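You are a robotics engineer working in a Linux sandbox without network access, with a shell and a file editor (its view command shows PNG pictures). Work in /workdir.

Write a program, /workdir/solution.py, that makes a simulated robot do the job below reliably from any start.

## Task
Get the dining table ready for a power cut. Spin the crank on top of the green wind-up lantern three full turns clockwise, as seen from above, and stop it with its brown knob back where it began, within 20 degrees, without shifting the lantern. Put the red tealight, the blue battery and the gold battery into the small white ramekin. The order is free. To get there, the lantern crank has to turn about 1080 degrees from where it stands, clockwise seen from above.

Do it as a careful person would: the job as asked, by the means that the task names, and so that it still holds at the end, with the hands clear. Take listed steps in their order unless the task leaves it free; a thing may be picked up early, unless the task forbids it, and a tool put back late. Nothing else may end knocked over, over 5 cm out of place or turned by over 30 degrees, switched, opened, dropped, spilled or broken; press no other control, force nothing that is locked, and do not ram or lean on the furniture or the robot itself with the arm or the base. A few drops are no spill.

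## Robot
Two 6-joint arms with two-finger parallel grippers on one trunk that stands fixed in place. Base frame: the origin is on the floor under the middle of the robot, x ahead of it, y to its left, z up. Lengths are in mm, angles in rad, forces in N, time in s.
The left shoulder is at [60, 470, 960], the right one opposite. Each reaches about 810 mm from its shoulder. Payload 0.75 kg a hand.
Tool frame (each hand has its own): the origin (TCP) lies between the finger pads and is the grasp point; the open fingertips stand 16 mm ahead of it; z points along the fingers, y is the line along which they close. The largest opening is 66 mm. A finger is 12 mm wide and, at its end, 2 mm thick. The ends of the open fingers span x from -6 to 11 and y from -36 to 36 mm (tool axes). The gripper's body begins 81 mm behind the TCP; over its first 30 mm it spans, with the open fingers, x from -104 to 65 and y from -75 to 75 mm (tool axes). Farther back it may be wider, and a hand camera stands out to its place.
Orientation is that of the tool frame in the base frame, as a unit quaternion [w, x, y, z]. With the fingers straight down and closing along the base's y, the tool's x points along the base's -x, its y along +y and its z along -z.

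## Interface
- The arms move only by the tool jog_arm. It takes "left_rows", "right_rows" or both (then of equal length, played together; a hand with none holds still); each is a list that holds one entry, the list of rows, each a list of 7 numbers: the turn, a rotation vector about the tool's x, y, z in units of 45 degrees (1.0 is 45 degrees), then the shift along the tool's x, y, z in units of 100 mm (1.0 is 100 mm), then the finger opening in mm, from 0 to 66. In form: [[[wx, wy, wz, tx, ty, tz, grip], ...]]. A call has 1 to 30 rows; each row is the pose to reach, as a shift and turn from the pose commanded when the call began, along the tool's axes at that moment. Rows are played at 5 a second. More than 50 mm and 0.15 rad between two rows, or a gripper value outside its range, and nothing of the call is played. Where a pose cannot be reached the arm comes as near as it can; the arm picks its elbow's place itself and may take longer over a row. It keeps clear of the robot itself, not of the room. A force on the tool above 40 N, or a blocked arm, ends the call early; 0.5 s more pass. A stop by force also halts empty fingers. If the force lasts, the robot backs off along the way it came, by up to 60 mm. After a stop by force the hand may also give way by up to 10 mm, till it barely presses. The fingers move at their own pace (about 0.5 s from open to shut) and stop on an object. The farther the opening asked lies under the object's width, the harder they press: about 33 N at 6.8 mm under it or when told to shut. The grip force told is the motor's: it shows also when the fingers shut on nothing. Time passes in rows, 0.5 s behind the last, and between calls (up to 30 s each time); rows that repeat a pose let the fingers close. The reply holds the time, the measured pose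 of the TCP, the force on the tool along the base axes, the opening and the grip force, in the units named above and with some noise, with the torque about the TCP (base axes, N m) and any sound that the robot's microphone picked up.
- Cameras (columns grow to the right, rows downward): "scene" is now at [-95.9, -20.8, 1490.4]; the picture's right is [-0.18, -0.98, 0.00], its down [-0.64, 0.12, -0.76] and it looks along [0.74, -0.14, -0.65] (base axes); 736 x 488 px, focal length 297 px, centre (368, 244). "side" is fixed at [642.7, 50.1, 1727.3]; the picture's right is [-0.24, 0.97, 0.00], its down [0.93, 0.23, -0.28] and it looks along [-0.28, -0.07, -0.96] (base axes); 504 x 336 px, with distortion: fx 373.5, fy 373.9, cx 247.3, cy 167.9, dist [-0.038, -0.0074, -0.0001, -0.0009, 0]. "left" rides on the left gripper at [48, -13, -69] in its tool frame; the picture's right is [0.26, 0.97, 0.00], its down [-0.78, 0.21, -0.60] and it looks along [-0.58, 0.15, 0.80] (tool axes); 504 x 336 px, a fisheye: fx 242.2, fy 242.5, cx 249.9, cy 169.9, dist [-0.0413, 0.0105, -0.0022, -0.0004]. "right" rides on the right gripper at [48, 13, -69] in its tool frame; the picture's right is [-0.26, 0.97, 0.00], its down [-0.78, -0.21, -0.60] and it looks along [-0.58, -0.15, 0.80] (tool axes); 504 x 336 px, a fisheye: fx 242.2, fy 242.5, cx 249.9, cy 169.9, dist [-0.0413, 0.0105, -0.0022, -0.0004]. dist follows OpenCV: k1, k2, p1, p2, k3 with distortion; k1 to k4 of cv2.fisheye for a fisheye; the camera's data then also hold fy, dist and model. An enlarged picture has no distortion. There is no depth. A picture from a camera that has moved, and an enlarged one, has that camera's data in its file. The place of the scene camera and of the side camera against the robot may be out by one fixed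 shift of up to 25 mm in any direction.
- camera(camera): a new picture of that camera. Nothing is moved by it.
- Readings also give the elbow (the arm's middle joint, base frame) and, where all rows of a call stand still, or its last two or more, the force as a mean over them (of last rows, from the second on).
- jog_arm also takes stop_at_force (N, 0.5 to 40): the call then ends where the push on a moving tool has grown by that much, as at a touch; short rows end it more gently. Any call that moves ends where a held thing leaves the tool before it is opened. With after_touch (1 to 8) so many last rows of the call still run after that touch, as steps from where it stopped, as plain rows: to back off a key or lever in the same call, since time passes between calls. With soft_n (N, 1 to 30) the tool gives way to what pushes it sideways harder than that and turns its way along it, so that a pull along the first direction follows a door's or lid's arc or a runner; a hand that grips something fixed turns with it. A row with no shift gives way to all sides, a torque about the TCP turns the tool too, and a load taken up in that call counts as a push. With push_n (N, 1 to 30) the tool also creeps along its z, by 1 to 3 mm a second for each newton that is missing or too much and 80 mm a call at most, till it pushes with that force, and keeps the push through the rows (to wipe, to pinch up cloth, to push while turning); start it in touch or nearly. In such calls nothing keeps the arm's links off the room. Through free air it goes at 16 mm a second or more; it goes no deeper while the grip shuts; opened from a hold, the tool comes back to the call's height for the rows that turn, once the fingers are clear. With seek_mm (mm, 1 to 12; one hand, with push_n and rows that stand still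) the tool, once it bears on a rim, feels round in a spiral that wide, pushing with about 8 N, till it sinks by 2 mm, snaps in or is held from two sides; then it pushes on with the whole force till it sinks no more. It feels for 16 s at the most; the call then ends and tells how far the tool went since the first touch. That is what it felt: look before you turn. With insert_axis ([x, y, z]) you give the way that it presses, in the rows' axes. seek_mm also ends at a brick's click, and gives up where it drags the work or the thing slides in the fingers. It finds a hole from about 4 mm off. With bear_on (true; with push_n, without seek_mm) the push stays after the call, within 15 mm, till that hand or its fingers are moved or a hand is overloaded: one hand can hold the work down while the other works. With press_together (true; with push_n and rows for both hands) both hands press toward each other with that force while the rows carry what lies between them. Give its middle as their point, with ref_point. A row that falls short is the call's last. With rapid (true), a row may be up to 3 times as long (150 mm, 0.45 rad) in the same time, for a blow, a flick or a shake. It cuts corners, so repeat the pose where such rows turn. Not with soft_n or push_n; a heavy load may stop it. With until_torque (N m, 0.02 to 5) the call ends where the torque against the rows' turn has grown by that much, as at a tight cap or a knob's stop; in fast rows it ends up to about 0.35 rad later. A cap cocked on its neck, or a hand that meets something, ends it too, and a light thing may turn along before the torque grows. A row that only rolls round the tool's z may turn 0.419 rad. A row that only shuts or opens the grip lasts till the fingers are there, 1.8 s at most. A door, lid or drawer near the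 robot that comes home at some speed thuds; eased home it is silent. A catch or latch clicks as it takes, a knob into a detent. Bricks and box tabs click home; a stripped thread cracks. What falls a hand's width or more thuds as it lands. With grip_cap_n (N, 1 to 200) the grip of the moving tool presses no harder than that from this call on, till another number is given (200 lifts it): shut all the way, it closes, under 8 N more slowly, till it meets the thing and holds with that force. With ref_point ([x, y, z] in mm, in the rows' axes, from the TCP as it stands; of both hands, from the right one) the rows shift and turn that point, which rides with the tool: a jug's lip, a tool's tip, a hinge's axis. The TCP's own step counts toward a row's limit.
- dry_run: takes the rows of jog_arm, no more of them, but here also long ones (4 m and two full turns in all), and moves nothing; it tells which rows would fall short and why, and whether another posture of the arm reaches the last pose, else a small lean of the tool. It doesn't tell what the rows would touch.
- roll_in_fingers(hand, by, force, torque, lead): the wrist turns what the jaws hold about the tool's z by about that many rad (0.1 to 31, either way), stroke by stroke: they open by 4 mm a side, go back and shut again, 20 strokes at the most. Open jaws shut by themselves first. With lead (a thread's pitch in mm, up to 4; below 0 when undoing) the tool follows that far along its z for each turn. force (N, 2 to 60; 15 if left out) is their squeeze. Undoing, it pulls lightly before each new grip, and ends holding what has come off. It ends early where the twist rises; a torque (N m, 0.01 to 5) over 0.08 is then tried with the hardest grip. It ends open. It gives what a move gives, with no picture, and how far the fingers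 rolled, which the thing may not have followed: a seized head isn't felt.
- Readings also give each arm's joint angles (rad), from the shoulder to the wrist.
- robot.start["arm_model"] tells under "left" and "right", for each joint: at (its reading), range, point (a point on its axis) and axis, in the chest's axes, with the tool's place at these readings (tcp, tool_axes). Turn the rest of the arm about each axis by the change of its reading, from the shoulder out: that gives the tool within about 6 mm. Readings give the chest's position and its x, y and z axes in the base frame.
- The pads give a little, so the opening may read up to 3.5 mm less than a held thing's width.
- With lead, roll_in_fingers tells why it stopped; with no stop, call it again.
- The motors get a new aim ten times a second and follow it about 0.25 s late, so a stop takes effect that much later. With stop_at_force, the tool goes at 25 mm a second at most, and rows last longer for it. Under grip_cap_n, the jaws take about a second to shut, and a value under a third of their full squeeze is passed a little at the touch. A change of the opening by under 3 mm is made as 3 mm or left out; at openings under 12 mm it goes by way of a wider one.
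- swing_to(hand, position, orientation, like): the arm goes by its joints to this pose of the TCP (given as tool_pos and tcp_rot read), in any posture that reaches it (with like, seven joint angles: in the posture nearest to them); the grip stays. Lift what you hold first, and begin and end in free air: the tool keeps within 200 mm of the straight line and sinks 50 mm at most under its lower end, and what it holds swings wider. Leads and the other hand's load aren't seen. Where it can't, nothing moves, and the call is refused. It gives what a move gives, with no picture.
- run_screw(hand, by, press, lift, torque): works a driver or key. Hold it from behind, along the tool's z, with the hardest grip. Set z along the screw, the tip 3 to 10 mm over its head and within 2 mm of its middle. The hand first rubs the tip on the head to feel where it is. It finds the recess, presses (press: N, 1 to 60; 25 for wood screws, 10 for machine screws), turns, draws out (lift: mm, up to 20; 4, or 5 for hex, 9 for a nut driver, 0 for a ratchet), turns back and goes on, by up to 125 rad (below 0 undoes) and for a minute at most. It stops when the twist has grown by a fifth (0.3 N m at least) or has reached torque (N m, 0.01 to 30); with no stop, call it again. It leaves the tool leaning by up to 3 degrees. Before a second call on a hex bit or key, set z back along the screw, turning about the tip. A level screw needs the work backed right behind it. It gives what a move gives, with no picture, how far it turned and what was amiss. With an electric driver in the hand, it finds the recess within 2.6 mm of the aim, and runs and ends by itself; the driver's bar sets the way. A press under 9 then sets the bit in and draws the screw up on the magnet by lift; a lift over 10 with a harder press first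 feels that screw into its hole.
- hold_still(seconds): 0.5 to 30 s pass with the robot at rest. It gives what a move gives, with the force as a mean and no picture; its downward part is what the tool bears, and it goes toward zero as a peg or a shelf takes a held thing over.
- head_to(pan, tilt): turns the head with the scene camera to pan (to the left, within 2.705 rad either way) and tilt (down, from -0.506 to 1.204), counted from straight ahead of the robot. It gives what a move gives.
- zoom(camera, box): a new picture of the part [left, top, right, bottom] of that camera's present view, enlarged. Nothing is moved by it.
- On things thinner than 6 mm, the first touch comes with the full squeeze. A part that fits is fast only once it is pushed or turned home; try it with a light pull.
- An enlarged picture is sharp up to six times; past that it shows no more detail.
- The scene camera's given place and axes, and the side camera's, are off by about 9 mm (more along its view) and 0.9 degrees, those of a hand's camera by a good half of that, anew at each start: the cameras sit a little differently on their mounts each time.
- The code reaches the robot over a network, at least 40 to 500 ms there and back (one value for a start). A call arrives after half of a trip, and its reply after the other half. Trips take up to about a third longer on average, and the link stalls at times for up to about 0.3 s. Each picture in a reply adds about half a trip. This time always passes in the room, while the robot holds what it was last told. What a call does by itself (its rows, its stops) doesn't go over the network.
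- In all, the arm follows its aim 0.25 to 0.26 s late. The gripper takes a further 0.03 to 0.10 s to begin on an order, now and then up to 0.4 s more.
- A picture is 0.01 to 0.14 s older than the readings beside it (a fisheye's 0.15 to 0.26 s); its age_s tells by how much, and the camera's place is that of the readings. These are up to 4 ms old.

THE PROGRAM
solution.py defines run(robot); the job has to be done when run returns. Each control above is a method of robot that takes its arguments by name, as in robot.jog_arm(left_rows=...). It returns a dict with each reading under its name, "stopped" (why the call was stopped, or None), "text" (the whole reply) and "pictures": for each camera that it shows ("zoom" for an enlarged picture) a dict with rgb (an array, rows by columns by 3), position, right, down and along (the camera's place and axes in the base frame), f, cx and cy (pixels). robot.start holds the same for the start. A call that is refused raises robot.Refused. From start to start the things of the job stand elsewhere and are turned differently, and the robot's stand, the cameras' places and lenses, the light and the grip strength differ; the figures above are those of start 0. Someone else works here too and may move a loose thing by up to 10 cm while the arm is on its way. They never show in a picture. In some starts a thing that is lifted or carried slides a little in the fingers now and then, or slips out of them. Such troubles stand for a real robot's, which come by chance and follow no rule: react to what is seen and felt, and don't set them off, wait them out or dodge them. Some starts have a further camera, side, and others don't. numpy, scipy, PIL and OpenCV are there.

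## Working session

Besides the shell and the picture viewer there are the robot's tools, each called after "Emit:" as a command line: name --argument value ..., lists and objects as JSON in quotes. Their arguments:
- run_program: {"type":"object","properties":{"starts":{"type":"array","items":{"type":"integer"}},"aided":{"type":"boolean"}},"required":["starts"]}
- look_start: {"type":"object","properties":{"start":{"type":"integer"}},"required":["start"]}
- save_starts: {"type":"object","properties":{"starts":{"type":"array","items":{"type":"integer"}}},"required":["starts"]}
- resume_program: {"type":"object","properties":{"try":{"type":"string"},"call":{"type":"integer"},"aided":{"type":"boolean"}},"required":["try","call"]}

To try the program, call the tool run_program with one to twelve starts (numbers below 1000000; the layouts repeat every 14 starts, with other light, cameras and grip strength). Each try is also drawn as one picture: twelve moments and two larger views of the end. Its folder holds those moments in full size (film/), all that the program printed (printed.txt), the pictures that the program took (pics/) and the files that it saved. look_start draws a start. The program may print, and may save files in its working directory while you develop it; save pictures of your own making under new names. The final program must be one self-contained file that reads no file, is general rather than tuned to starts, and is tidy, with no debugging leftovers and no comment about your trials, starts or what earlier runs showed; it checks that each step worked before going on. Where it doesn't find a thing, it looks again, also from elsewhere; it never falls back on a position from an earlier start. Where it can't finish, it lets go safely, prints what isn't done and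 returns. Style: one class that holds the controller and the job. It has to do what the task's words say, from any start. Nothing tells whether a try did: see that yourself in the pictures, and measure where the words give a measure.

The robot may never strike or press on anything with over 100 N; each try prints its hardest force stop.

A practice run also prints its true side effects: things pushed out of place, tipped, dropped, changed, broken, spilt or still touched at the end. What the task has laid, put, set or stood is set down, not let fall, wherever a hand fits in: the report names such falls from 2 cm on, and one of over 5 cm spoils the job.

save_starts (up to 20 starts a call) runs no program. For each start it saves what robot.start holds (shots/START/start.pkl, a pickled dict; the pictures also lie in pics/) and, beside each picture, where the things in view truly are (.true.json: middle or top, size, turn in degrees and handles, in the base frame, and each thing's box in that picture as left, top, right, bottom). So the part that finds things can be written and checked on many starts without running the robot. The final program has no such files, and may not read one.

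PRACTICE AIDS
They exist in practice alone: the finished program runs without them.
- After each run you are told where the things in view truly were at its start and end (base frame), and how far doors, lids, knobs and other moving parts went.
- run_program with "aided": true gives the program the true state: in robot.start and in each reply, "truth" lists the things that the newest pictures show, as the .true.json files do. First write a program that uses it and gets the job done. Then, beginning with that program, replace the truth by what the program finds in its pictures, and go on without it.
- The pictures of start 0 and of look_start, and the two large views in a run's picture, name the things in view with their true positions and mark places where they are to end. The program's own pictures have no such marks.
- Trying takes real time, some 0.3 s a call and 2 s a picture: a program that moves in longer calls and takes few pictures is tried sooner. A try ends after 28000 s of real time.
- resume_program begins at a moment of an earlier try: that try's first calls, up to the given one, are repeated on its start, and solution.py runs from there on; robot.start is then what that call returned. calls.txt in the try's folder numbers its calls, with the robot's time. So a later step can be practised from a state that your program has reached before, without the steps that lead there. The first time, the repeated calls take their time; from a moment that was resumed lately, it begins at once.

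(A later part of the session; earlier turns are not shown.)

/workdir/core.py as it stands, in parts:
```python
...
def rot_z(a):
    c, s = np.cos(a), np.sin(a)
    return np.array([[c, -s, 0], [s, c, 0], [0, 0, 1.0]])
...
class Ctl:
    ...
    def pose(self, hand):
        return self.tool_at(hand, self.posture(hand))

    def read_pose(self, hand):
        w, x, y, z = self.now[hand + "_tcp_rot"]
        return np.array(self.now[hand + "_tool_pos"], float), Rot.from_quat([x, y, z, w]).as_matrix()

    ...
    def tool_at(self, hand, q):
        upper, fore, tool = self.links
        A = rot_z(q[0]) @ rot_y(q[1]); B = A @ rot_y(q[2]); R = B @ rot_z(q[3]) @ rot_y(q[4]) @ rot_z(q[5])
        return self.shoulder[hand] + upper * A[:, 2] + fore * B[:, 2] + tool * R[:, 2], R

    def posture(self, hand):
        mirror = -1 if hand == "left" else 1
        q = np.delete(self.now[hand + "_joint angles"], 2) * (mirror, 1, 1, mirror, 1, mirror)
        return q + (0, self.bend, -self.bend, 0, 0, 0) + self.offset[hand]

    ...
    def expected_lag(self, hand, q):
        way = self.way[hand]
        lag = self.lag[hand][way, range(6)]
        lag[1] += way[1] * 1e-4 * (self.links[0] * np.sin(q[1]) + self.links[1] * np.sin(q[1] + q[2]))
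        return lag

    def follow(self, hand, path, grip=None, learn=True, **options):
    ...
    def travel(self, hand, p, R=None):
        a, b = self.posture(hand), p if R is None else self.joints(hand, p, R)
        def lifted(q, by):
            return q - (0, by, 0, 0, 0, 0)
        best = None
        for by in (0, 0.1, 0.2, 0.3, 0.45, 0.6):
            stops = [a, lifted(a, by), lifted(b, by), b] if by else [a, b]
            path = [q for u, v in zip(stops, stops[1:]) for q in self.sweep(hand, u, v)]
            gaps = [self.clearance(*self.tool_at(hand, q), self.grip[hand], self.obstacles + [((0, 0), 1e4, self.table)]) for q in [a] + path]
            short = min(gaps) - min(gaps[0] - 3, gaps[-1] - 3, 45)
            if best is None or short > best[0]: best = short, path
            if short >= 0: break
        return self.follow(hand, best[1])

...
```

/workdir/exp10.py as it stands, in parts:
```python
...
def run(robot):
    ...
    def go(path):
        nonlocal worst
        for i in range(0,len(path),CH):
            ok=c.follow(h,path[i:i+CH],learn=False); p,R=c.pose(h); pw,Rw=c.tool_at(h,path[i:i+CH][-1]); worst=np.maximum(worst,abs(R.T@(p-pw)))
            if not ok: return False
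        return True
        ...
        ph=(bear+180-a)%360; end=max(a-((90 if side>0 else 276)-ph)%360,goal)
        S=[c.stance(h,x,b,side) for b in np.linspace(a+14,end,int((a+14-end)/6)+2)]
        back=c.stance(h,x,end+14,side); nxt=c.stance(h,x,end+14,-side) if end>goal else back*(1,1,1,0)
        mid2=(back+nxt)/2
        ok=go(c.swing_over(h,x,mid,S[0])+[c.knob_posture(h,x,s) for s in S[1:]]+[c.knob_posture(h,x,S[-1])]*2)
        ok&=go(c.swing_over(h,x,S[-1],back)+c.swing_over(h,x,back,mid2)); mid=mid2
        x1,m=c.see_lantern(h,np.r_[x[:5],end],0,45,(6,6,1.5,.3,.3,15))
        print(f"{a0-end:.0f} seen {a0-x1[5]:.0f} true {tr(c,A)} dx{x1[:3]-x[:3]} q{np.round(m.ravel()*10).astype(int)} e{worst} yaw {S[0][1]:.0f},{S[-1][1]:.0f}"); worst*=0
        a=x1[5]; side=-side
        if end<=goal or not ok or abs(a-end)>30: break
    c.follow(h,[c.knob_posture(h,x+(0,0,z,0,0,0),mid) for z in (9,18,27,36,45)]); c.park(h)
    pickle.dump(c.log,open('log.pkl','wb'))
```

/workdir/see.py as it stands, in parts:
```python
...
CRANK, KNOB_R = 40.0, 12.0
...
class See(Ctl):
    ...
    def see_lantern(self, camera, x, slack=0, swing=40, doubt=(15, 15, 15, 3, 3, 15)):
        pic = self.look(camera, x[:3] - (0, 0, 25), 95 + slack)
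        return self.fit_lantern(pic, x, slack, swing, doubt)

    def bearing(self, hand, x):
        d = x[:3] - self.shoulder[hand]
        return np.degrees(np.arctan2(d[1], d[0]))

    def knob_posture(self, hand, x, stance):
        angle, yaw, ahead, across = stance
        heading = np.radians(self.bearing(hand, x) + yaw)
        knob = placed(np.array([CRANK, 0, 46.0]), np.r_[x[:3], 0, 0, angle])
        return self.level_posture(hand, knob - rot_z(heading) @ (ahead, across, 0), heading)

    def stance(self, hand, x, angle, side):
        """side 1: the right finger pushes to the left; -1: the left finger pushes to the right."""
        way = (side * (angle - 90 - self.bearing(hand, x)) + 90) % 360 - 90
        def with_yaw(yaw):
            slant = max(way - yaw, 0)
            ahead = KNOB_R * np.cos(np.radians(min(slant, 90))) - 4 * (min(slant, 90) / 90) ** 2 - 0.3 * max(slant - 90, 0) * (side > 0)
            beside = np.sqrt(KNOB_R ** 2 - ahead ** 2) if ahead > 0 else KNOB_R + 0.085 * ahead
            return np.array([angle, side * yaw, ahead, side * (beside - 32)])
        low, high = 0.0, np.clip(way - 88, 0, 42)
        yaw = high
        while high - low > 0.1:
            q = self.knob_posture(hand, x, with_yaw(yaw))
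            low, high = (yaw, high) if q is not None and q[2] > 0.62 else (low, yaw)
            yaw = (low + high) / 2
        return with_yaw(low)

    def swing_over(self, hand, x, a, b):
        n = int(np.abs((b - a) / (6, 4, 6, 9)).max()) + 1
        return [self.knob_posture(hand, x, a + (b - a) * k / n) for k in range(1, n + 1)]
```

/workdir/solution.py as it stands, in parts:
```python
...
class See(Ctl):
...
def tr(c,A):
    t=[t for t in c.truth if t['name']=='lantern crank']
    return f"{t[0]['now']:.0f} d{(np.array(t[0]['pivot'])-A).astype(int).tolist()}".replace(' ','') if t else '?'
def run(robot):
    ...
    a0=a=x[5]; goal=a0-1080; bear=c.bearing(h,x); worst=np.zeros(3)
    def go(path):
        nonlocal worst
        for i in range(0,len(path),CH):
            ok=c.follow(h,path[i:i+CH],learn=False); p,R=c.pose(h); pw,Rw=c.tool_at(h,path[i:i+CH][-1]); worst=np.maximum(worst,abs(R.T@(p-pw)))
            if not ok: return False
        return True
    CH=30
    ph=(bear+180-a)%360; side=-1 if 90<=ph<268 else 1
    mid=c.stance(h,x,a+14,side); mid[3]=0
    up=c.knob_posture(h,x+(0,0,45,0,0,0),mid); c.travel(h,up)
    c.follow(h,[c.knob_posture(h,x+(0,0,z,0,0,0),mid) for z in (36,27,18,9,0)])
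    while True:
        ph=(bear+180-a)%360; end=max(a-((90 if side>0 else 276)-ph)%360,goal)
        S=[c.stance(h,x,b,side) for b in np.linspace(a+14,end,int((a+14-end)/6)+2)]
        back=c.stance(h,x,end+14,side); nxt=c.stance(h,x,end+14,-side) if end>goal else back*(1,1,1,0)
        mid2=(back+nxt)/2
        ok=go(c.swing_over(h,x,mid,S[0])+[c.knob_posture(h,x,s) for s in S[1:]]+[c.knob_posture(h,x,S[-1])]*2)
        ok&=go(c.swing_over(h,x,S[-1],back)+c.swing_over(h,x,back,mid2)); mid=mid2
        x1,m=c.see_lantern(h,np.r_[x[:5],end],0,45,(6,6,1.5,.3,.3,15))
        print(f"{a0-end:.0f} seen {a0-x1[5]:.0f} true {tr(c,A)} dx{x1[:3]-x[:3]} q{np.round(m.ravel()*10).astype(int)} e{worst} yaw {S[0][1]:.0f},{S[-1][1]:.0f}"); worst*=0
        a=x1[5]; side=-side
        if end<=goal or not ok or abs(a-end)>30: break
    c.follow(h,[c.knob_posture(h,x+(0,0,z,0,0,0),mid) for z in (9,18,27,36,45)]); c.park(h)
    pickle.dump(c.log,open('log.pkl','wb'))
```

View /workdir/runs/017_start4/film.png

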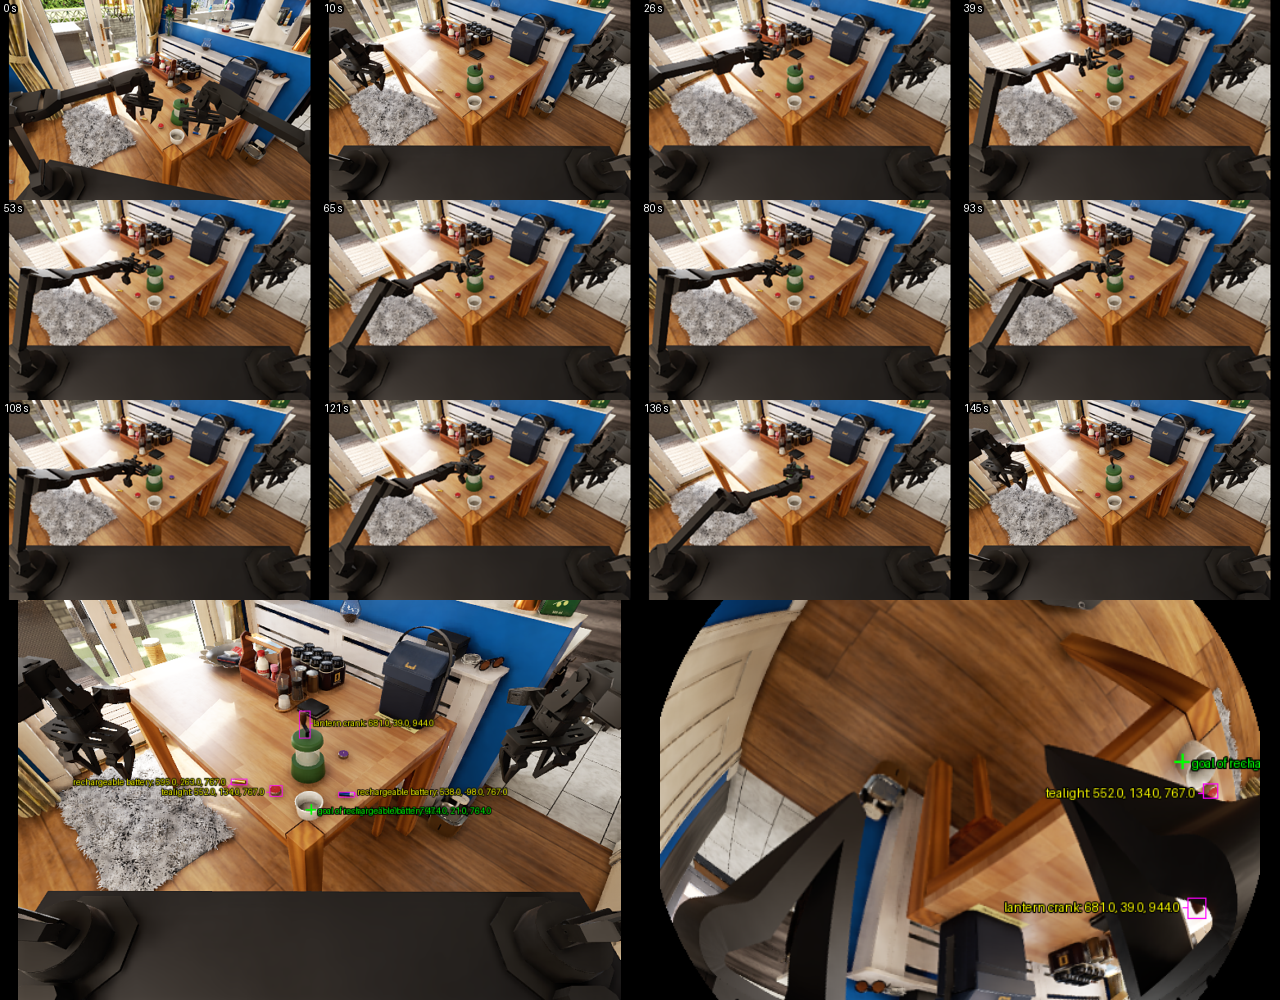

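```bash
cd /workdir && python3 - <<'E'
s=open('exp10.py').read()
s=s.replace('''            ok=c.follow(h,path[i:i+CH],learn=False); p,R=c.pose(h);''','''            ok=c.follow(h,path[i:i+CH],learn=False); D.append((path[i:i+CH][-1],c.posture(h),c.expected_lag(h,path[i:i+CH][-1]),c.way[h].copy(),c.now[h+'_contact_force'],c.now.get('truth'),list(c.now.get('pictures',{})),c.aim[h],c.read_pose(h),x.copy())); p,R=c.pose(h);''')
s=s.replace("CH=30","CH=3; D=[]")
s=s.replace("a=x1[5]; side=-side","a=x1[5]; side=-side; x[:2]=x1[:2]")
s=s.replace("pickle.dump(c.log,","print(c.lag[h]*1000); pickle.dump(D,open('D.pkl','wb')); pickle.dump(c.log,")
open('exp11.py','w').write(s)
E
cat core.py see.py exp11.py > solution.py && python3 -m py_compile solution.py
```

```text
(no output)
```

Emit:
run_program --starts '[0,4]' --aided true

```text
start 0: the program ran to its end; ended at 201 s after 158 calls; force stops 0; side effects: none; picture: runs/018_start0/film.png
truly, at the start (base frame, mm): lantern crank middle [586.0, -107.0, 944.0], turned to 0.0 degrees (shut 0.0, open 360.0); tealight middle [647.0, 199.0, 767.0], turned 102.0 degrees; ramekin top [438.0, -85.0, 764.0], turned -135.0 degrees; rechargeable battery middle [531.0, -230.0, 767.0], turned 134.0 degrees; rechargeable battery middle [555.0, 153.0, 767.0], turned 115.0 degrees; ramekin middle [438.0, -85.0, 783.0], turned -135.0 degrees; wind-up lantern middle [608.0, -85.0, 835.0], turned -135.0 degrees
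truly, at the end (base frame, mm): lantern crank middle [590.0, -111.0, 944.0], turned to 1075.3 degrees (shut 0.0, open 360.0); tealight middle [647.0, 199.0, 767.0], turned 102.0 degrees; ramekin top [438.0, -85.0, 764.0], turned -135.0 degrees; rechargeable battery middle [531.0, -230.0, 767.0], turned 134.0 degrees; rechargeable battery middle [555.0, 153.0, 767.0], turned 115.0 degrees
truly, parts that move: lantern crank turns from 0 (shut) to 360 (open) degrees: 0 at the start, 0 to 1075.3 on the way, 1075.3 at the end; wallet flap turns from 0 (shut) to 175 (open) degrees: -0 at the start, -0 to -0 on the way, -0 at the end; salt mill top turns from 0 (shut) to 360 (open) degrees: 0 at the start, 0 to 0 on the way, 0 at the end
right [-0.   0.1 -0.1  2.4  1.8  0.2] [ 597.9  -73.2  907.1    0.     0.  -133.2]
100 seen 103 true 102d[0,0,0] dx[-0.1  0.3 -0.7] q[ 9  4  6  7  8 10] e[1.4 5.2 1.4] yaw 26,0
286 seen 268 true 265d[2,-1,0] dx[2.5 0.4 2.5] q[ 2  3  9  5  7 10] e[1.3 9.2 2.5] yaw -0,-42
460 seen 466 true 463d[2,-1,0] dx[-1.4 -1.3 -0.2] q[ 9  4  6  7  8 10] e[3.4 5.2 1.2] yaw 42,0
646 seen 623 true 617d[3,-3,0] dx[ 2.  -0.4  2. ] q[ 2  3  9  5  6 10] e[5.1 8.8 2.7] yaw -0,-42
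820 seen 824 true 819d[3,-3,0] dx[ 0.4 -1.2 -0.1] q[ 9  4  6  7  8 10] e[3.1 5.3 1.2] yaw 42,0
1006 seen 986 true 979d[5,-5,0] dx[ 1.1 -1.   2.3] q[ 2  3  9  5  7 10] e[2.  9.6 2.9] yaw -0,-42
1080 seen 1084 true 1075d[5,-5,0] dx[-0.2 -1.7  1.1] q[ 9  5  7  8  7 10] e[1.9 3.8 1. ] yaw 42,13
[[-3.1  6.4 -2.1 -3.9 -2.5  0.3]
 [ 2.6  0.9 14.2  4.   6.7  1.8]]

start 4: the program ran to its end; ended at 207 s after 156 calls; force stops 0; side effects: none; picture: runs/018_start4/film.png
truly, at the start (base frame, mm): lantern crank middle [622.0, -1.0, 944.0], turned to 0.0 degrees (shut 0.0, open 360.0); tealight middle [552.0, 134.0, 767.0], turned 58.0 degrees; ramekin top [474.0, 21.0, 764.0], turned -135.0 degrees; rechargeable battery middle [538.0, -98.0, 767.0], turned -96.0 degrees; rechargeable battery middle [595.0, 263.0, 767.0], turned 80.0 degrees; ramekin middle [474.0, 21.0, 783.0], turned -135.0 degrees; wind-up lantern middle [643.0, 21.0, 835.0], turned -135.0 degrees
truly, at the end (base frame, mm): lantern crank middle [620.0, 3.0, 944.0], turned to 1083.1 degrees (shut 0.0, open 360.0); tealight middle [552.0, 134.0, 767.0], turned 58.0 degrees; ramekin top [474.0, 21.0, 764.0], turned -135.0 degrees; rechargeable battery middle [538.0, -98.0, 767.0], turned -96.0 degrees; rechargeable battery middle [595.0, 263.0, 767.0], turned 80.0 degrees
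truly, parts that move: lantern crank turns from 0 (shut) to 360 (open) degrees: 0 at the start, 0 to 1083.1 on the way, 1083.1 at the end; wallet flap turns from 0 (shut) to 175 (open) degrees: -0 at the start, -0 to -0 on the way, -0 at the end; salt mill top turns from 0 (shut) to 360 (open) degrees: 0 at the start, 0 to 0 on the way, 0 at the end
left [-0.  -0.1  0.4  1.4  1.3 -0. ] [ 642.4   29.1  907.8    0.     0.  -135. ]
172 seen 163 true 162d[1,1,0] dx[-1.2 -0.4 -0.1] q[10  5  7  6  7 10] e[3.9 8.4 2.7] yaw 32,0
358 seen 366 true 366d[1,1,0] dx[2.1 0.5 0.3] q[ 4  2  8  4  9 10] e[6.9 6.9 1.4] yaw -0,-42
532 seen 526 true 523d[2,1,0] dx[-0.6  0.9  0.8] q[10  5  7  6  7 10] e[3.8 9.1 2.5] yaw 35,0
718 seen 727 true 726d[1,1,0] dx[ 0.7 -0.4 -0.1] q[ 5  2  8  4  9 10] e[6.3 7.6 3. ] yaw -0,-42
892 seen 885 true 882d[2,1,0] dx[-1.2 -0.2  0.4] q[10  5  8  6  7 10] e[5.4 8.8 3.5] yaw 36,0
1078 seen 1085 true 1083d[2,1,0] dx[ 1.3 -0.8  1. ] q[ 8  2  8  4  9 10] e[3.5 7.  1.6] yaw -0,-42
1080 seen 1084 true 1083d[2,1,0] dx[-1.1  0.2 -0.4] q[ 8  4  4  4  8 10] e[3.1 2.2 2. ] yaw 34,38
[[-1.7  6.6 -0.1 -7.9 -0.8  1.7]
 [ 1.2 -6.2 12.3  4.3  2.7  6.1]]
```

```bash
cd /workdir && cat > tmp/trk.py <<'E'
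import pickle,numpy as np,sys
import matplotlib; matplotlib.use('Agg'); import matplotlib.pyplot as plt
runs=sys.argv[1:]
fig,ax=plt.subplots(7,len(runs),figsize=(8*len(runs),13),squeeze=False)
for c,r in enumerate(runs):
    D=pickle.load(open(r+'/D.pkl','rb'))[:62]
    q=np.array([d[0] for d in D]); m=np.array([d[1] for d in D]); lag=np.array([d[2] for d in D]); way=np.array([d[3] for d in D])
    for j in range(6):
        ax[j,c].plot((m-q+lag)[:,j]*1e3,'.-',label='measured lag'); ax[j,c].plot(lag[:,j]*1e3,'-',label='model'); ax[j,c].set_ylim(-25,25); ax[j,c].grid()
        b=ax[j,c].twinx(); b.plot(np.degrees(q[:,j]),'k:')
    ax[6,c].plot(np.array([d[4] for d in D])); ax[6,c].grid()
    print(D[3][5],D[3][6])
plt.tight_layout(); plt.savefig('tmp/trk.png',dpi=70)
E
python3 tmp/trk.py runs/018_start0 runs/018_start4
```

```text
Traceback (most recent call last):
  File "/workdir/tmp/trk.py", line 2, in <module>
    import matplotlib; matplotlib.use('Agg'); import matplotlib.pyplot as plt
    ^^^^^^^^^^^^^^^^^
ModuleNotFoundError: No module named 'matplotlib'
```

View /workdir/tmp/trk.png

```text
The path /workdir/tmp/trk.png does not exist. Please provide a valid path.
```

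```bash
cd /workdir && cat > tmp/trk.py <<'E'
import pickle,numpy as np,sys
np.set_printoptions(precision=0,suppress=True,linewidth=190)
for r in sys.argv[1:]:
    D=pickle.load(open(r+'/D.pkl','rb'))
    print(r,D[3][5],D[3][6])
    for d in D[8:50]:
        q,m,lag,way=d[:4]
        f=lambda v:' '.join('%4.0f'%a for a in v)
        print(f(np.degrees(q)),'|',f((m-q+lag)*1e3),'|',''.join('+-'[w] for w in way),'|',f(lag*1e3),'|',f(d[4]))
E
python3 tmp/trk.py runs/018_start0 runs/018_start4
```

```text
runs/018_start0 [{'name': 'lantern crank', 'centre': [578.0, -92.0, 944.0], 'handles': [[569.0, -95.0, 955.0]], 'moves': 'turns', 'axis': [0.0, 0.0, -1.0], 'pivot': [608.0, -85.0, 910.0], 'now': 30.8, 'shut_open': [0.0, 360.0]}, {'name': 'tealight', 'centre': [647.0, 199.0, 767.0], 'size': [38.0, 38.0, 15.0], 'yaw': 102.0, 'tilt': 0, 'foot_top_z': [760.0, 775.0]}, {'name': 'ramekin', 'top': [438.0, -85.0, 764.0], 'size': [52.0, 52.0], 'yaw': -135.0}, {'name': 'rechargeable battery', 'centre': [531.0, -230.0, 767.0], 'size': [50.0, 15.0, 15.0], 'yaw': 134.0, 'tilt': 0, 'foot_top_z': [760.0, 775.0]}, {'name': 'rechargeable battery', 'centre': [555.0, 153.0, 767.0], 'size': [50.0, 15.0, 15.0], 'yaw': 115.0, 'tilt': 0, 'foot_top_z': [760.0, 775.0]}, {'name': 'wind-up lantern', 'centre': [608.0, -85.0, 835.0], 'size': [123.0, 123.0, 150.0], 'yaw': -135.0, 'tilt': 0, 'foot_top_z': [760.0, 910.0]}, {'name': 'ramekin', 'centre': [438.0, -85.0, 783.0], 'size': [86.0, 84.0, 45.0], 'yaw': -135.0, 'tilt': 0, 'foot_top_z': [760.0, 805.0]}, {'name': 'tealight', 'centre': [700.0, -205.0, 767.0], 'size': [38.0, 38.0, 15.0], 'yaw': -135.0, 'tilt': 0, 'foot_top_z': [760.0, 775.0]}] []
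  45   42   76   90   -8   94 |    1    4   16    2   -5    0 | -+--++ |    0    6   13    1   -0    2 |  -10  -11    6
  45   40   79   90   -7   94 |    2   47   -2  -23   -1   21 | --+-++ |    0   47   -0    1   -0    2 |   13   14   -9
  42   39   79   90   -5   93 |    4   47    0  -40   -5   42 | --+++- |    0   47   -0   -4   -0   -0 |   12   13   -9
  41   39   79   90   -4   92 |    6   48   -1  -40  -10   40 | --+++- |    0   47   -0   -4   -0   -0 |   12   12  -12
  38   39   79   90   -2   91 |    6   46   15  -21  -13   21 | ---++- |    0   47   13   -4   -0   -0 |    3    3   -5
  37   41   77   90   -1   90 |    3    4   16  -16   -2   13 | ++-++- |   -3    6   13   -4   -0   -0 |  -11   -7    8
  38   43   74   90   -1   91 |    3    2   20   18    1  -24 | ++-++- |   -3    6   13   -4   -0   -0 |  -11   -9   10
  37   45   71   90   -1   90 |    6    3   17    0    4   -1 | -+--++ |    0    6   13    1   -0    2 |  -13   -7   10
  37   48   67   90   -0   90 |   10    2   20  -37   -1   35 | -+--++ |    0    6   13    1   -0    2 |  -12   -5   10
  36   49   65   90    1   90 |   14    2   18    5   -2   -4 | -+-++- |    0    6   13   -4   -0   -0 |  -12   -3   11
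  35   51   63   90   -1   90 |    5    6   16  -21    9   23 | ++---+ |   -3    6   13    1    7    2 |  -10   -7   11
  41   52   62   90  -23  100 |    4    4   16    9    9   -5 | ++-+-+ |   -3    6   13   -4    7    2 |  -16  -14    4
  46   57   56   90  -45  107 |    1    2   21   -2   16   -3 | ++---+ |   -3    6   13    1    7    2 |  -16  -17    3
  46   57   56   90  -49  108 |    7   57   -6    0   -4   -1 | --+-++ |    0   54   -0    1   -0    2 |   19   21   -7
  46   55   60   90  -48  109 |    2   55   -6    2   -2   -1 | --+-++ |    0   53   -0    1   -0    2 |   17   20   -7
  46   52   64   90  -48  110 |    4   55   -4   -2   -3    1 | --+-++ |    0   52   -0    1   -0    2 |   17   20   -6
  46   51   66   90  -48  111 |    3   55   -8    5    0   -5 | --+-++ |    0   52   -0    1   -0    2 |   17   17   -7
  46   53   63   90  -48  110 |    1    3   20    2    5    4 | -+---- |    0    6   13    1    7   -0 |  -16  -16    3
  42   49   67   90  -33  105 |    0   47    5   -5   -4   13 | --+-+- |    0   51   -0    1   -0   -0 |   16   17   -6
  38   47   69   90  -19   99 |    1   48    0   -2   -6    3 | --+++- |    0   50   -0   -4   -0   -0 |   14   12   -8
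  34   46   70   90   -5   92 |    3   49    2  -37  -11   40 | --+++- |    0   50   -0   -4   -0   -0 |   15    9  -12
  32   46   69   90    4   88 |    6    6   14  -40  -12   43 | -+-++- |    0    6   13   -4   -0   -0 |  -12   -5   10
  28   49   66   90   18   82 |    5    4   17   -5  -10    0 | -+-++- |    0    6   13   -4   -0   -0 |  -16   -8    6
  25   53   61   90   32   77 |    4    4   16   -9   -9    7 | -+-++- |    0    6   13   -4   -0   -0 |  -20   -8    3
  23   58   54   90   46   74 |    3    1   25    2  -10   -6 | -+-++- |    0    6   13   -4   -0   -0 |  -23   -8    3
  21   62   49   90   56   72 |    4   48    0   -9   -7    5 | --+-+- |    0   56   -0    1   -0   -0 |   11    6   -6
  20   59   55   90   56   70 |    1   61  -11   -5   -2    4 | --+++- |    0   55   -0   -4   -0   -0 |   26   11   -6
  19   56   60   90   56   68 |    1   54   -2    2   -6   -8 | --+++- |    0   53   -0   -4   -0   -0 |   25    9   -7
  19   53   65   90   56   66 |    1   51   -1    0   -2   -3 | --+-+- |    0   52   -0    1   -0   -0 |   26    8   -8
  19   50   70   90   55   65 |   -5   52   -4   -2    4    1 | +-+--- |   -3   51   -0    1    7   -0 |   23    7   -6
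  27   40   80   90   30   74 |   -8   49   -1    3    7  -12 | +-+--+ |   -3   47   -0    1    7    2 |   18    8   -7
  36   37   83   90    6   87 |   -9   45    2   49    8  -49 | +-+--+ |   -3   45   -0    1    7    2 |   16    9  -11
  40   37   83   90   -3   92 |   -8   46    1    5    3   -5 | +-+--+ |   -3   45   -0    1    7    2 |   10    4   -7
  42   37   83   90   -5   93 |  -10    4   16  -12    7   12 | ++---+ |   -3    6   13    1    7    2 |   -9  -11    6
  43   38   82   90   -6   93 |   -9    3   17  -40    1   46 | ++-+-+ |   -3    6   13   -4    7    2 |   -9  -12    8
  44   39   80   90   -7   94 |  -10    6   11   42    3  -39 | ++-+-+ |   -3    6   13   -4    7    2 |  -11  -13    6
  45   41   77   90   -8   94 |   -2    5   14   28    3  -25 | ++---+ |   -3    6   13    1    7    2 |  -12  -13    6
  45   42   76   90   -8   94 |   -2    4   17   -9    4   13 | ++---+ |   -3    6   13    1    7    2 |  -11  -11    7
  45   40   78   90   -7   94 |    3   50   -3  -12   -8    9 | --+++- |    0   47   -0   -4   -0   -0 |   13   14   -9
  42   40   79   90   -5   93 |    6   48   -2   12  -10  -10 | --+++- |    0   47   -0   -4   -0   -0 |   13   12  -11
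  41   40   79   90   -4   92 |    4   49   -0    5   -4    0 | --+-+- |    0   47   -0    1   -0   -0 |   14   13  -10
  38   40   79   90   -2   91 |    1    6   15  -98   -3   99 | -+--+- |    0    6   13    1   -0   -0 |   -6   -3    5
runs/018_start4 [{'name': 'lantern crank', 'centre': [613.0, 15.0, 944.0], 'handles': [[604.0, 13.0, 955.0]], 'moves': 'turns', 'axis': [0.0, 0.0, -1.0], 'pivot': [643.0, 21.0, 910.0], 'now': 33.7, 'shut_open': [0.0, 360.0]}, {'name': 'tealight', 'centre': [552.0, 134.0, 767.0], 'size': [38.0, 38.0, 15.0], 'yaw': 58.0, 'tilt': 0, 'foot_top_z': [760.0, 775.0]}, {'name': 'ramekin', 'top': [474.0, 21.0, 764.0], 'size': [52.0, 52.0], 'yaw': -135.0}, {'name': 'rechargeable battery', 'centre': [538.0, -98.0, 767.0], 'size': [50.0, 15.0, 15.0], 'yaw': -96.0, 'tilt': 0, 'foot_top_z': [760.0, 775.0]}, {'name': 'rechargeable battery', 'centre': [595.0, 263.0, 767.0], 'size': [50.0, 15.0, 15.0], 'yaw': 80.0, 'tilt': 0, 'foot_top_z': [760.0, 775.0]}, {'name': 'wind-up lantern', 'centre': [643.0, 21.0, 835.0], 'size': [123.0, 123.0, 150.0], 'yaw': -135.0, 'tilt': 0, 'foot_top_z': [760.0, 910.0]}, {'name': 'ramekin', 'centre': [474.0, 21.0, 783.0], 'size': [86.0, 84.0, 45.0], 'yaw': -135.0, 'tilt': 0, 'foot_top_z': [760.0, 805.0]}, {'name': 'tealight', 'centre': [735.0, -99.0, 767.0], 'size': [38.0, 38.0, 15.0], 'yaw': -135.0, 'tilt': 0, 'foot_top_z': [760.0, 775.0]}] []
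 -31   48   67   90   -5   92 |  -10    5   18    4    0   -3 | ++-+-+ |    1    7   12   -8    3    5 |  -14    6    8
 -30   49   65   90   -6   93 |   -9    3   17    4    6   -3 | ++---+ |    1    7   12    1    3    5 |  -15    5    8
 -29   51   62   90   -7   93 |   -9    2   19   13    6   -6 | ++---+ |    1    7   12    1    3    5 |  -14    6    8
 -29   53   59   90   -7   93 |   -9    1   20   -5    6   13 | ++---+ |    1    7   12    1    3    5 |  -14    6    9
 -29   53   59   90   -7   93 |   -7    3   18  -14    6   17 | ++-+-- |    1    7   12   -8    3    9 |  -15    4    8
 -30   51   62   90   -7   93 |    5   56   -7   38  -10  -36 | --+++- |    0   50   -3   -8   -1    9 |   16   -8  -11
 -32   50   63   90   -5   92 |    1   52    1  -12   -5   16 | --+-+- |    0   49   -3    1   -1    9 |   13   -7  -14
 -33   50   63   90   -4   92 |    3   53    0  -66   -4   72 | --+++- |    0   49   -3   -8   -1    9 |   15   -8  -13
 -36   49   65   90   -1   91 |    4   50    1  -91   -8   92 | --+++- |    0   49   -3   -8   -1    9 |   12   -9  -13
 -36   50   63   90   -1   90 |    1    4   19  -68   -1   69 | ++-+-- |    1    7   12   -8    3    9 |   -9    8   11
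 -36   53   59   90   -1   90 |   -2    4   20  -35    5   38 | ++-+-- |    1    7   12   -8    3    9 |  -10    8   11
 -36   56   55   90   -1   90 |   -2    4   20   -3    3    2 | ++-+-- |    1    7   12   -8    3    9 |   -9    7   12
 -37   58   51   90   -1   90 |    4    1   22  -14   -4   16 | -+--++ |    0    7   12    1   -1    5 |   -7    8   12
 -37   61   47   90    0   90 |    7    6   17  -31   -1   31 | -+-++- |    0    7   12   -8   -1    9 |   -7    8   12
 -38   64   43   90    1   90 |   10    5   18  -10   -3   13 | -+-++- |    0    7   12   -8   -1    9 |   -5    9   14
 -37   64   42   90   -9   93 |   -5   46   -2   33   16  -40 | +-++-+ |    1   55   -3   -8    3    5 |   -3    2    0
 -31   68   37   90  -31   98 |   -3    4   16    4   14   -1 | ++---+ |    1    7   12    1    3    5 |  -22   14    4
 -31   69   36   90  -38   99 |    0   12    4    9    8   -4 | ++---+ |    1    7   12    1    3    5 |  -20   13    4
 -30   69   36   90  -44  101 |    2    9    9    2    8    1 | +++--+ |    1    7   -3    1    3    5 |    8   -5    4
 -29   69   36   90  -50  102 |   -0   53   10    0   14    8 | +-+--+ |    1   56   -3    1    3    5 |   25  -13   -7
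 -29   66   43   90  -49  104 |    1   61   -5    2    1    3 | +-+-++ |    1   55   -3    1   -1    5 |   28  -15   -8
 -29   66   43   90  -49  104 |    3   58    1    0    1    5 | +-+-++ |    1   55   -3    1   -1    5 |   27  -14   -7
 -29   69   38   90  -49  102 |   -1    9   12    7    3    1 | -+---- |    0    7   12    1    3    9 |  -25   13    4
 -32   63   46   90  -35  101 |    2   53    6   -8   -5   15 | --+-+- |    0   54   -3    1   -1    9 |   24  -14   -8
 -35   60   49   90  -21   97 |   -0   53   -1   11   -7   -6 | --+++- |    0   53   -3   -8   -1    9 |   21  -13  -10
 -38   59   50   90   -7   92 |    1   57   -1  -15   -8   23 | --+-+- |    0   53   -3    1   -1    9 |   14  -11  -13
 -40   59   50   90   -3   91 |    4   55   12  -82   -9   82 | ---++- |    0   53   12   -8   -1    9 |    8   -6  -11
 -43   60   49   90   12   86 |    4    2   25   28  -10  -27 | -+-++- |    0    7   12   -8   -1    9 |  -10   11    9
 -46   62   46   90   27   82 |    3    1   24    4   -6    1 | -+--+- |    0    7   12    1   -1    9 |  -14   17    5
 -49   67   39   90   42   79 |    3    5   23    7   -7  -11 | -+--+- |    0    7   12    1   -1    9 |  -17   20    4
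 -52   70   36   90   53   77 |    2   12    7   -5   -7    3 | -+--+- |    0    7   12    1   -1    9 |  -16   23    3
 -53   68   40   90   57   75 |    0   59    0    0   -3   -4 | --+++- |    0   55   -3   -8   -1    9 |   20  -26   -7
 -53   64   47   90   56   73 |   -2   61  -10   -3    6    7 | +-+--- |    1   54   -3    1    3    9 |   18  -24   -7
 -48   53   62   90   36   75 |  -10   55   -1    2   13   -9 | +-++-+ |    1   50   -3   -8    3    5 |   15  -19   -8
 -40   47   68   90   12   84 |  -14   49    2   25    8  -29 | +-+--+ |    1   48   -3    1    3    5 |   13  -14   -9
 -34   47   68   90   -3   91 |  -13   44   10  -17   11   17 | +-+--+ |    1   48   -3    1    3    5 |   11  -11  -14
 -33   47   68   90   -4   92 |   -9    6   14   21    4  -21 | ++-+-+ |    1    7   12   -8    3    5 |  -13    6   10
 -31   48   67   90   -5   92 |   -7    8   14  -28   -0   30 | ++---+ |    1    7   12    1    3    5 |  -13    6    9
 -30   49   65   90   -6   93 |   -7    7   17  -51    1   59 | ++-+-+ |    1    7   12   -8    3    5 |  -13    4    8
 -29   51   62   90   -7   93 |   -9    2   24  -28    2   35 | ++-+-- |    1    7   12   -8    3    9 |  -14    6    8
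 -29   53   59   90   -7   93 |   -8    3   21    2    4    6 | ++-+-- |    1    7   12   -8    3    9 |  -14    6    9
 -29   53   59   90   -7   93 |   -8    6   19  -50    2   56 | ++---- |    1    7   12    1    3    9 |  -10    4    8
```

```bash
cd /workdir && cat > tmp/trk2.py <<'E'
import pickle,numpy as np,sys
sys.path.insert(0,'/workdir'); exec(open('/workdir/core.py').read())
np.set_printoptions(precision=0,suppress=True,linewidth=190)
st=pickle.load(open('/workdir/shots/0/start.pkl','rb'))
class Fake:
    start=st
    def swing_to(self,**k): return st
c=Ctl(Fake())
r,h,i0,i1=sys.argv[1],sys.argv[2],int(sys.argv[3]),int(sys.argv[4])
D=pickle.load(open(r+'/D.pkl','rb'))
A0=np.array([t for t in D[0][5] if t['name']=='lantern crank'][0]['pivot']); x0=D[0][9]
bear=np.degrees(np.arctan2(*(x0[:3]-c.shoulder[h])[1::-1]))
for d in D[i0:i1]:
    q,m,lag,way=d[:4]
    cr=[t for t in d[5] if t['name']=='lantern crank']; la=[t for t in d[5] if t['name']=='wind-up lantern']
    if not cr or not la: print('-'); continue
    cr,la=cr[0],la[0]
    a=la['yaw']-cr['now']; knob=np.array(cr['pivot'])-A0+x0[:3]+rot_z(np.radians(a))@(40,0,46)
    out=[]
    for qq in (q,m):
        p,R=c.tool_at(h,qq); tip=p+R@(5,0,16); hd=np.arctan2(R[1,2],R[0,2]); out.append(rot_z(-hd)@(knob-tip))
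    print('ph %3.0f yaw %3.0f'%((bear+180-a)%360,np.degrees(hd)-bear),'plan',out[0],'meas',out[1],'shift',np.array(cr['pivot'])-A0,la['yaw'],la['tilt'],np.array(la['centre'])[:2]-A0[:2])
E
python3 tmp/trk2.py runs/018_start0 right 6 80
```

```text
ph  80 yaw  -0 plan [ 13. -29.  -0.] meas [ 15. -28.  -0.] shift [0. 0. 0.] -135.0 0 [0. 0.]
ph  93 yaw  -0 plan [ 14. -32.  -0.] meas [ 15. -32.  -1.] shift [0. 0. 0.] -135.0 0 [0. 0.]
ph  93 yaw  -0 plan [ 14. -32.  -0.] meas [ 15. -32.  -1.] shift [0. 0. 0.] -135.0 0 [0. 0.]
ph  94 yaw   0 plan [ 24. -28.  -0.] meas [ 23. -29.  -1.] shift [0. 0. 0.] -135.0 0 [0. 0.]
ph  94 yaw  -0 plan [24. -5. -0.] meas [24. -6. -0.] shift [0. 0. 0.] -135.0 0 [0. 0.]
ph  94 yaw  -0 plan [24.  3. -0.] meas [24.  1.  0.] shift [0. 0. 0.] -135.0 0 [0. 0.]
ph  94 yaw  -0 plan [23. 25. -0.] meas [23. 24.  0.] shift [0. 0. 0.] -135.0 0 [0. 0.]
ph  94 yaw   0 plan [14. 32. -0.] meas [15. 28. -0.] shift [0. 0. 0.] -135.0 0 [0. 0.]
ph 103 yaw   0 plan [ 7. 29. -0.] meas [ 9. 24.  1.] shift [0. 0. 0.] -135.0 0 [0. 0.]
ph 115 yaw   1 plan [ 2. 28.  0.] meas [ 3. 23. -0.] shift [0. 0. 0.] -135.0 0 [0. 0.]
ph 128 yaw   1 plan [-3. 29. -0.] meas [-1. 23.  1.] shift [0. 0. 0.] -135.0 0 [0. 0.]
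ph 143 yaw   1 plan [-4. 31. -0.] meas [-3. 22. -1.] shift [1. 0. 0.] -136.0 0 [1. 0.]
ph 165 yaw  -2 plan [-4. 28.  1.] meas [-3. 22.  2.] shift [ 2. -1.  1.] -137.0 0 [ 2. -1.]
ph 186 yaw -20 plan [-3. 27. -0.] meas [-0. 22.  0.] shift [ 2. -1.  0.] -137.0 0 [ 2. -1.]
ph 205 yaw -37 plan [-2. 27. -0.] meas [ 1. 23.  0.] shift [ 2. -1.  0.] -137.0 0 [ 2. -1.]
ph 223 yaw -42 plan [-1. 27. -0.] meas [ 1. 24. -1.] shift [ 2. -1.  0.] -137.0 0 [ 2. -1.]
ph 241 yaw -42 plan [ 2. 27.  1.] meas [ 2. 25.  0.] shift [ 2. -1.  1.] -137.0 0 [ 2. -1.]
ph 255 yaw -42 plan [ 5. 27. -0.] meas [ 6. 25. -0.] shift [ 2. -1.  0.] -137.0 0 [ 2. -1.]
ph 258 yaw -42 plan [ 7. 28. -0.] meas [ 7. 25. -0.] shift [ 2. -1.  0.] -137.0 0 [ 2. -1.]
ph 258 yaw -42 plan [-0. 21. -0.] meas [ 1. 22.  1.] shift [ 2. -1.  0.] -137.0 0 [ 2. -1.]
ph 258 yaw -31 plan [-2. 15.  0.] meas [-2. 16. -1.] shift [ 2. -1.  0.] -137.0 0 [ 2. -1.]
ph 258 yaw -19 plan [-5.  8.  0.] meas [-5.  9. -1.] shift [ 2. -1.  0.] -137.0 0 [ 2. -1.]
ph 258 yaw  -8 plan [-7.  2.  0.] meas [-7.  2. -0.] shift [ 2. -1.  0.] -137.0 0 [ 2. -1.]
ph 258 yaw  -0 plan [-9. -3.  0.] meas [-9. -4.  0.] shift [ 2. -1.  0.] -137.0 0 [ 2. -1.]
ph 258 yaw  11 plan [-19.  -7.  -0.] meas [-18.  -9.   0.] shift [ 2. -1.  0.] -137.0 0 [ 2. -1.]
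ph 258 yaw  23 plan [-26. -12.  -0.] meas [-26. -14.   1.] shift [ 2. -1.  0.] -137.0 0 [ 2. -1.]
ph 258 yaw  34 plan [-33. -16.  -0.] meas [-33. -17.   1.] shift [ 2. -1.  0.] -137.0 0 [ 2. -1.]
ph 258 yaw  42 plan [-32. -19.   0.] meas [-33. -21.  -3.] shift [ 2. -1.  0.] -137.0 0 [ 2. -1.]
ph 262 yaw  42 plan [-18. -24.  -0.] meas [-19. -22.   0.] shift [ 2. -1.  0.] -137.0 0 [ 2. -1.]
ph 282 yaw  42 plan [-14. -23.  -0.] meas [-15. -22.  -1.] shift [ 2. -1.  0.] -137.0 0 [ 2. -1.]
ph 303 yaw  42 plan [-10. -21.   0.] meas [-10. -21.  -0.] shift [ 2. -1.  0.] -137.0 0 [ 2. -1.]
ph 319 yaw  41 plan [ -5. -22.  -0.] meas [ -5. -20.  -0.] shift [ 2. -1.  0.] -137.0 0 [ 2. -1.]
ph 336 yaw  24 plan [ -5. -22.   1.] meas [ -4. -19.   2.] shift [ 2. -1.  1.] -137.0 0 [ 2. -1.]
ph 354 yaw   6 plan [ -5. -22.  -0.] meas [ -5. -19.  -0.] shift [ 2. -1.  0.] -137.0 0 [ 2. -1.]
ph  10 yaw  -1 plan [ -2. -24.   1.] meas [ -1. -19.   2.] shift [ 2. -1.  1.] -137.0 0 [ 2. -1.]
ph  29 yaw  -0 plan [  2. -24.   1.] meas [  3. -19.   1.] shift [ 2. -1.  1.] -137.0 0 [ 2. -1.]
ph  46 yaw  -1 plan [  6. -26.   1.] meas [  6. -20.  -1.] shift [ 2. -1.  1.] -137.0 0 [ 2. -1.]
ph  68 yaw  -1 plan [ 11. -27.   1.] meas [ 10. -22.   1.] shift [ 2. -1.  1.] -137.0 0 [ 2. -1.]
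ph  90 yaw  -0 plan [ 15. -31.  -0.] meas [ 15. -32.  -0.] shift [ 2. -1.  0.] -137.0 0 [ 2. -1.]
ph  96 yaw  -0 plan [ 15. -33.  -0.] meas [ 16. -33.   0.] shift [ 2. -1.  0.] -137.0 0 [ 2. -1.]
ph  96 yaw  -0 plan [ 24. -29.  -0.] meas [ 24. -29.   0.] shift [ 2. -1.  0.] -137.0 0 [ 2. -1.]
ph  96 yaw  -0 plan [24. -6. -0.] meas [24. -7. -0.] shift [ 2. -1.  0.] -137.0 0 [ 2. -1.]
ph  96 yaw  -0 plan [24.  2. -0.] meas [24. -0.  1.] shift [ 2. -1.  0.] -137.0 0 [ 2. -1.]
ph  96 yaw  -0 plan [24. 24. -0.] meas [24. 24. -0.] shift [ 2. -1.  0.] -137.0 0 [ 2. -1.]
ph  96 yaw  -0 plan [15. 30. -0.] meas [15. 29.  0.] shift [ 2. -1.  0.] -137.0 0 [ 2. -1.]
ph 104 yaw   0 plan [ 7. 28. -0.] meas [ 8. 24. -0.] shift [ 2. -1.  0.] -137.0 0 [ 2. -1.]
ph 115 yaw   0 plan [ 1. 28.  0.] meas [ 2. 24.  1.] shift [ 2. -1.  0.] -137.0 0 [ 2. -1.]
ph 127 yaw   0 plan [-3. 30.  1.] meas [-2. 22.  1.] shift [ 2. -1.  1.] -137.0 0 [ 2. -1.]
ph 143 yaw   0 plan [-6. 31.  1.] meas [-6. 22.  0.] shift [ 2. -2.  1.] -138.0 0 [ 2. -2.]
ph 167 yaw  -3 plan [-5. 27.  1.] meas [-4. 23. -5.] shift [ 3. -3.  1.] -139.0 0 [ 3. -3.]
ph 186 yaw -21 plan [-4. 27. -0.] meas [-1. 22.  2.] shift [ 3. -3.  0.] -139.0 0 [ 3. -3.]
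ph 206 yaw -38 plan [-2. 26. -0.] meas [ 0. 23.  0.] shift [ 3. -3.  0.] -139.0 0 [ 3. -3.]
ph 222 yaw -42 plan [-1. 27.  1.] meas [ 2. 23. -0.] shift [ 3. -3.  1.] -139.0 0 [ 3. -3.]
ph 239 yaw -42 plan [ 2. 27. -0.] meas [ 4. 25. -1.] shift [ 3. -3.  0.] -139.0 0 [ 3. -3.]
ph 252 yaw -42 plan [ 6. 28. -0.] meas [ 8. 26. -1.] shift [ 3. -3.  0.] -139.0 0 [ 3. -3.]
ph 252 yaw -42 plan [ 9. 30. -0.] meas [11. 29.  0.] shift [ 3. -3.  0.] -139.0 0 [ 3. -3.]
ph 253 yaw -42 plan [ 2. 24. -0.] meas [ 4. 22.  2.] shift [ 3. -3.  0.] -139.0 0 [ 3. -3.]
ph 253 yaw -31 plan [ 0. 17. -0.] meas [ 1. 15. -1.] shift [ 3. -3.  0.] -139.0 0 [ 3. -3.]
ph 253 yaw -19 plan [-2. 10.  0.] meas [-1.  8.  1.] shift [ 3. -3.  0.] -139.0 0 [ 3. -3.]
ph 253 yaw  -8 plan [-4.  2.  0.] meas [-4.  2.  0.] shift [ 3. -3.  0.] -139.0 0 [ 3. -3.]
ph 253 yaw  -1 plan [-6. -2.  0.] meas [-5. -3. -0.] shift [ 3. -3.  0.] -139.0 0 [ 3. -3.]
ph 253 yaw  11 plan [-16.  -8.  -0.] meas [-16.  -9.   0.] shift [ 3. -3.  0.] -139.0 0 [ 3. -3.]
ph 253 yaw  22 plan [-25. -13.  -0.] meas [-24. -15.   2.] shift [ 3. -3.  0.] -139.0 0 [ 3. -3.]
ph 253 yaw  34 plan [-34. -18.   0.] meas [-34. -20.   2.] shift [ 3. -3.  0.] -139.0 0 [ 3. -3.]
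ph 253 yaw  42 plan [-33. -21.   0.] meas [-34. -21.  -3.] shift [ 3. -3.  0.] -139.0 0 [ 3. -3.]
ph 260 yaw  42 plan [-21. -23.  -0.] meas [-22. -22.  -0.] shift [ 3. -3.  0.] -139.0 0 [ 3. -3.]
ph 278 yaw  42 plan [-17. -22.  -0.] meas [-18. -22.   0.] shift [ 3. -3.  0.] -139.0 0 [ 3. -3.]
ph 297 yaw  42 plan [-12. -21.   1.] meas [-13. -21.   2.] shift [ 3. -3.  1.] -139.0 0 [ 3. -3.]
ph 316 yaw  42 plan [ -7. -20.  -0.] meas [ -7. -19.  -1.] shift [ 3. -3.  0.] -140.0 0 [ 3. -3.]
ph 330 yaw  29 plan [ -5. -23.   1.] meas [ -5. -19.   2.] shift [ 3. -3.  1.] -140.0 0 [ 3. -3.]
ph 350 yaw  11 plan [ -5. -22.   1.] meas [ -5. -19.   1.] shift [ 3. -3.  1.] -140.0 0 [ 3. -3.]
ph   6 yaw  -1 plan [ -3. -23.   1.] meas [ -3. -18.   2.] shift [ 3. -3.  1.] -140.0 0 [ 3. -3.]
ph  22 yaw  -1 plan [  1. -24.  -0.] meas [  1. -19.   1.] shift [ 3. -3.  0.] -140.0 0 [ 3. -3.]
ph  40 yaw  -1 plan [  5. -25.   1.] meas [  6. -20.   1.] shift [ 3. -3.  1.] -140.0 0 [ 3. -3.]
```

```bash
cd /workdir && python3 - <<'E'
s=open('see.py').read()
i=s.index("    def stance(self"); j=s.index("    def swing_over")
s=s[:i]+'''    def stance(self, hand, x, angle, side, press):
        """side 1: the right finger pushes to the left; -1: the left finger pushes to the right."""
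        way = (side * (angle - 90 - self.bearing(hand, x)) + 90) % 360 - 90
        ahead = np.interp(way, (0, 90, 180), (-14, -5, -30)) if side > 0 else np.interp(way, (0, 70, 110, 190), (5, -16, -16, -6))
        def with_yaw(yaw, ahead):
            beside = np.sqrt(KNOB_R ** 2 - ahead ** 2) if ahead > 0 else KNOB_R + 0.085 * ahead
            return np.array([angle, side * yaw, ahead, side * (beside - 32 - press * np.cos(np.radians(yaw)) ** 2)])
        def reached(stance):
            q = self.knob_posture(hand, x, stance)
            return q is not None and q[2] > 0.6
        while ahead < -4 and not reached(with_yaw(0, ahead)):
            ahead += 1
        yaw, step = 0.0, np.clip(way - 85, -42, 42)
        for _ in range(8):
            if reached(with_yaw(yaw + step, ahead)):
                yaw += step
                if _ == 0: break
            step /= 2
        return with_yaw(yaw, ahead)

'''+s[j:]
open('see.py','w').write(s)
s=open('core.py').read()
s=s.replace("return self.follow(hand, best[1])","return self.follow(hand, best[1], learn=False)")
open('core.py','w').write(s)
s=open('exp11.py').read()
i=s.index("    ph=(bear+180-a)%360; side=-1 if"); j=s.index("    c.follow(h,[c.knob_posture(h,x+(0,0,z,0,0,0),mid) for z in (9,18,27,36,45)])")
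s=s[:i]+'''    ph=(bear+180-a)%360; side=-1 if 92<=ph<268 else 1
    mid=np.array([a,0,-10,0])
    up=c.knob_posture(h,x+(0,0,45,0,0,0),mid); c.travel(h,up)
    c.follow(h,[c.knob_posture(h,x+(0,0,z,0,0,0),mid) for z in (36,27,18,9,0)],learn=False)
    while True:
        ph=(bear+180-a)%360; end=max(a-((100 if side>0 else 278)-ph)%360,goal)
        S=[c.stance(h,x,a+8,side,-8)]+[c.stance(h,x,b,side,4) for b in np.linspace(a+2,end,int((a+2-end)/6)+2)]
        back=c.stance(h,x,end,side,-14); mid2=np.array([end,0,-6,0])
        ok=go(c.swing_over(h,x,mid,S[0])+[c.knob_posture(h,x,s) for s in S[1:]]+[c.knob_posture(h,x,S[-1])]*2)
        ok&=go(c.swing_over(h,x,S[-1],back)+c.swing_over(h,x,back,mid2)); mid=mid2
        x1,m=c.see_lantern(h,np.r_[x[:5],end],0,45,(6,6,1.5,.3,.3,15))
        print(f"{a0-end:.0f} seen {a0-x1[5]:.0f} true {tr(c,A)} dx{x1[:3]-x[:3]} q{np.round(m.ravel()*10).astype(int)} e{worst} yaw {S[1][1]:.0f},{S[-1][1]:.0f}"); worst*=0
        a=x1[5]; side=-side; x[:2]+=0.5*(x1[:2]-x[:2])
        if end<=goal or not ok or abs(a-end)>30: break
'''+s[j:]
s=s.replace("print(c.lag[h]*1000); ","")
open('exp12.py','w').write(s)
E
cat core.py see.py exp12.py > solution.py && python3 -m py_compile solution.py
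```

```text
(no output)
```

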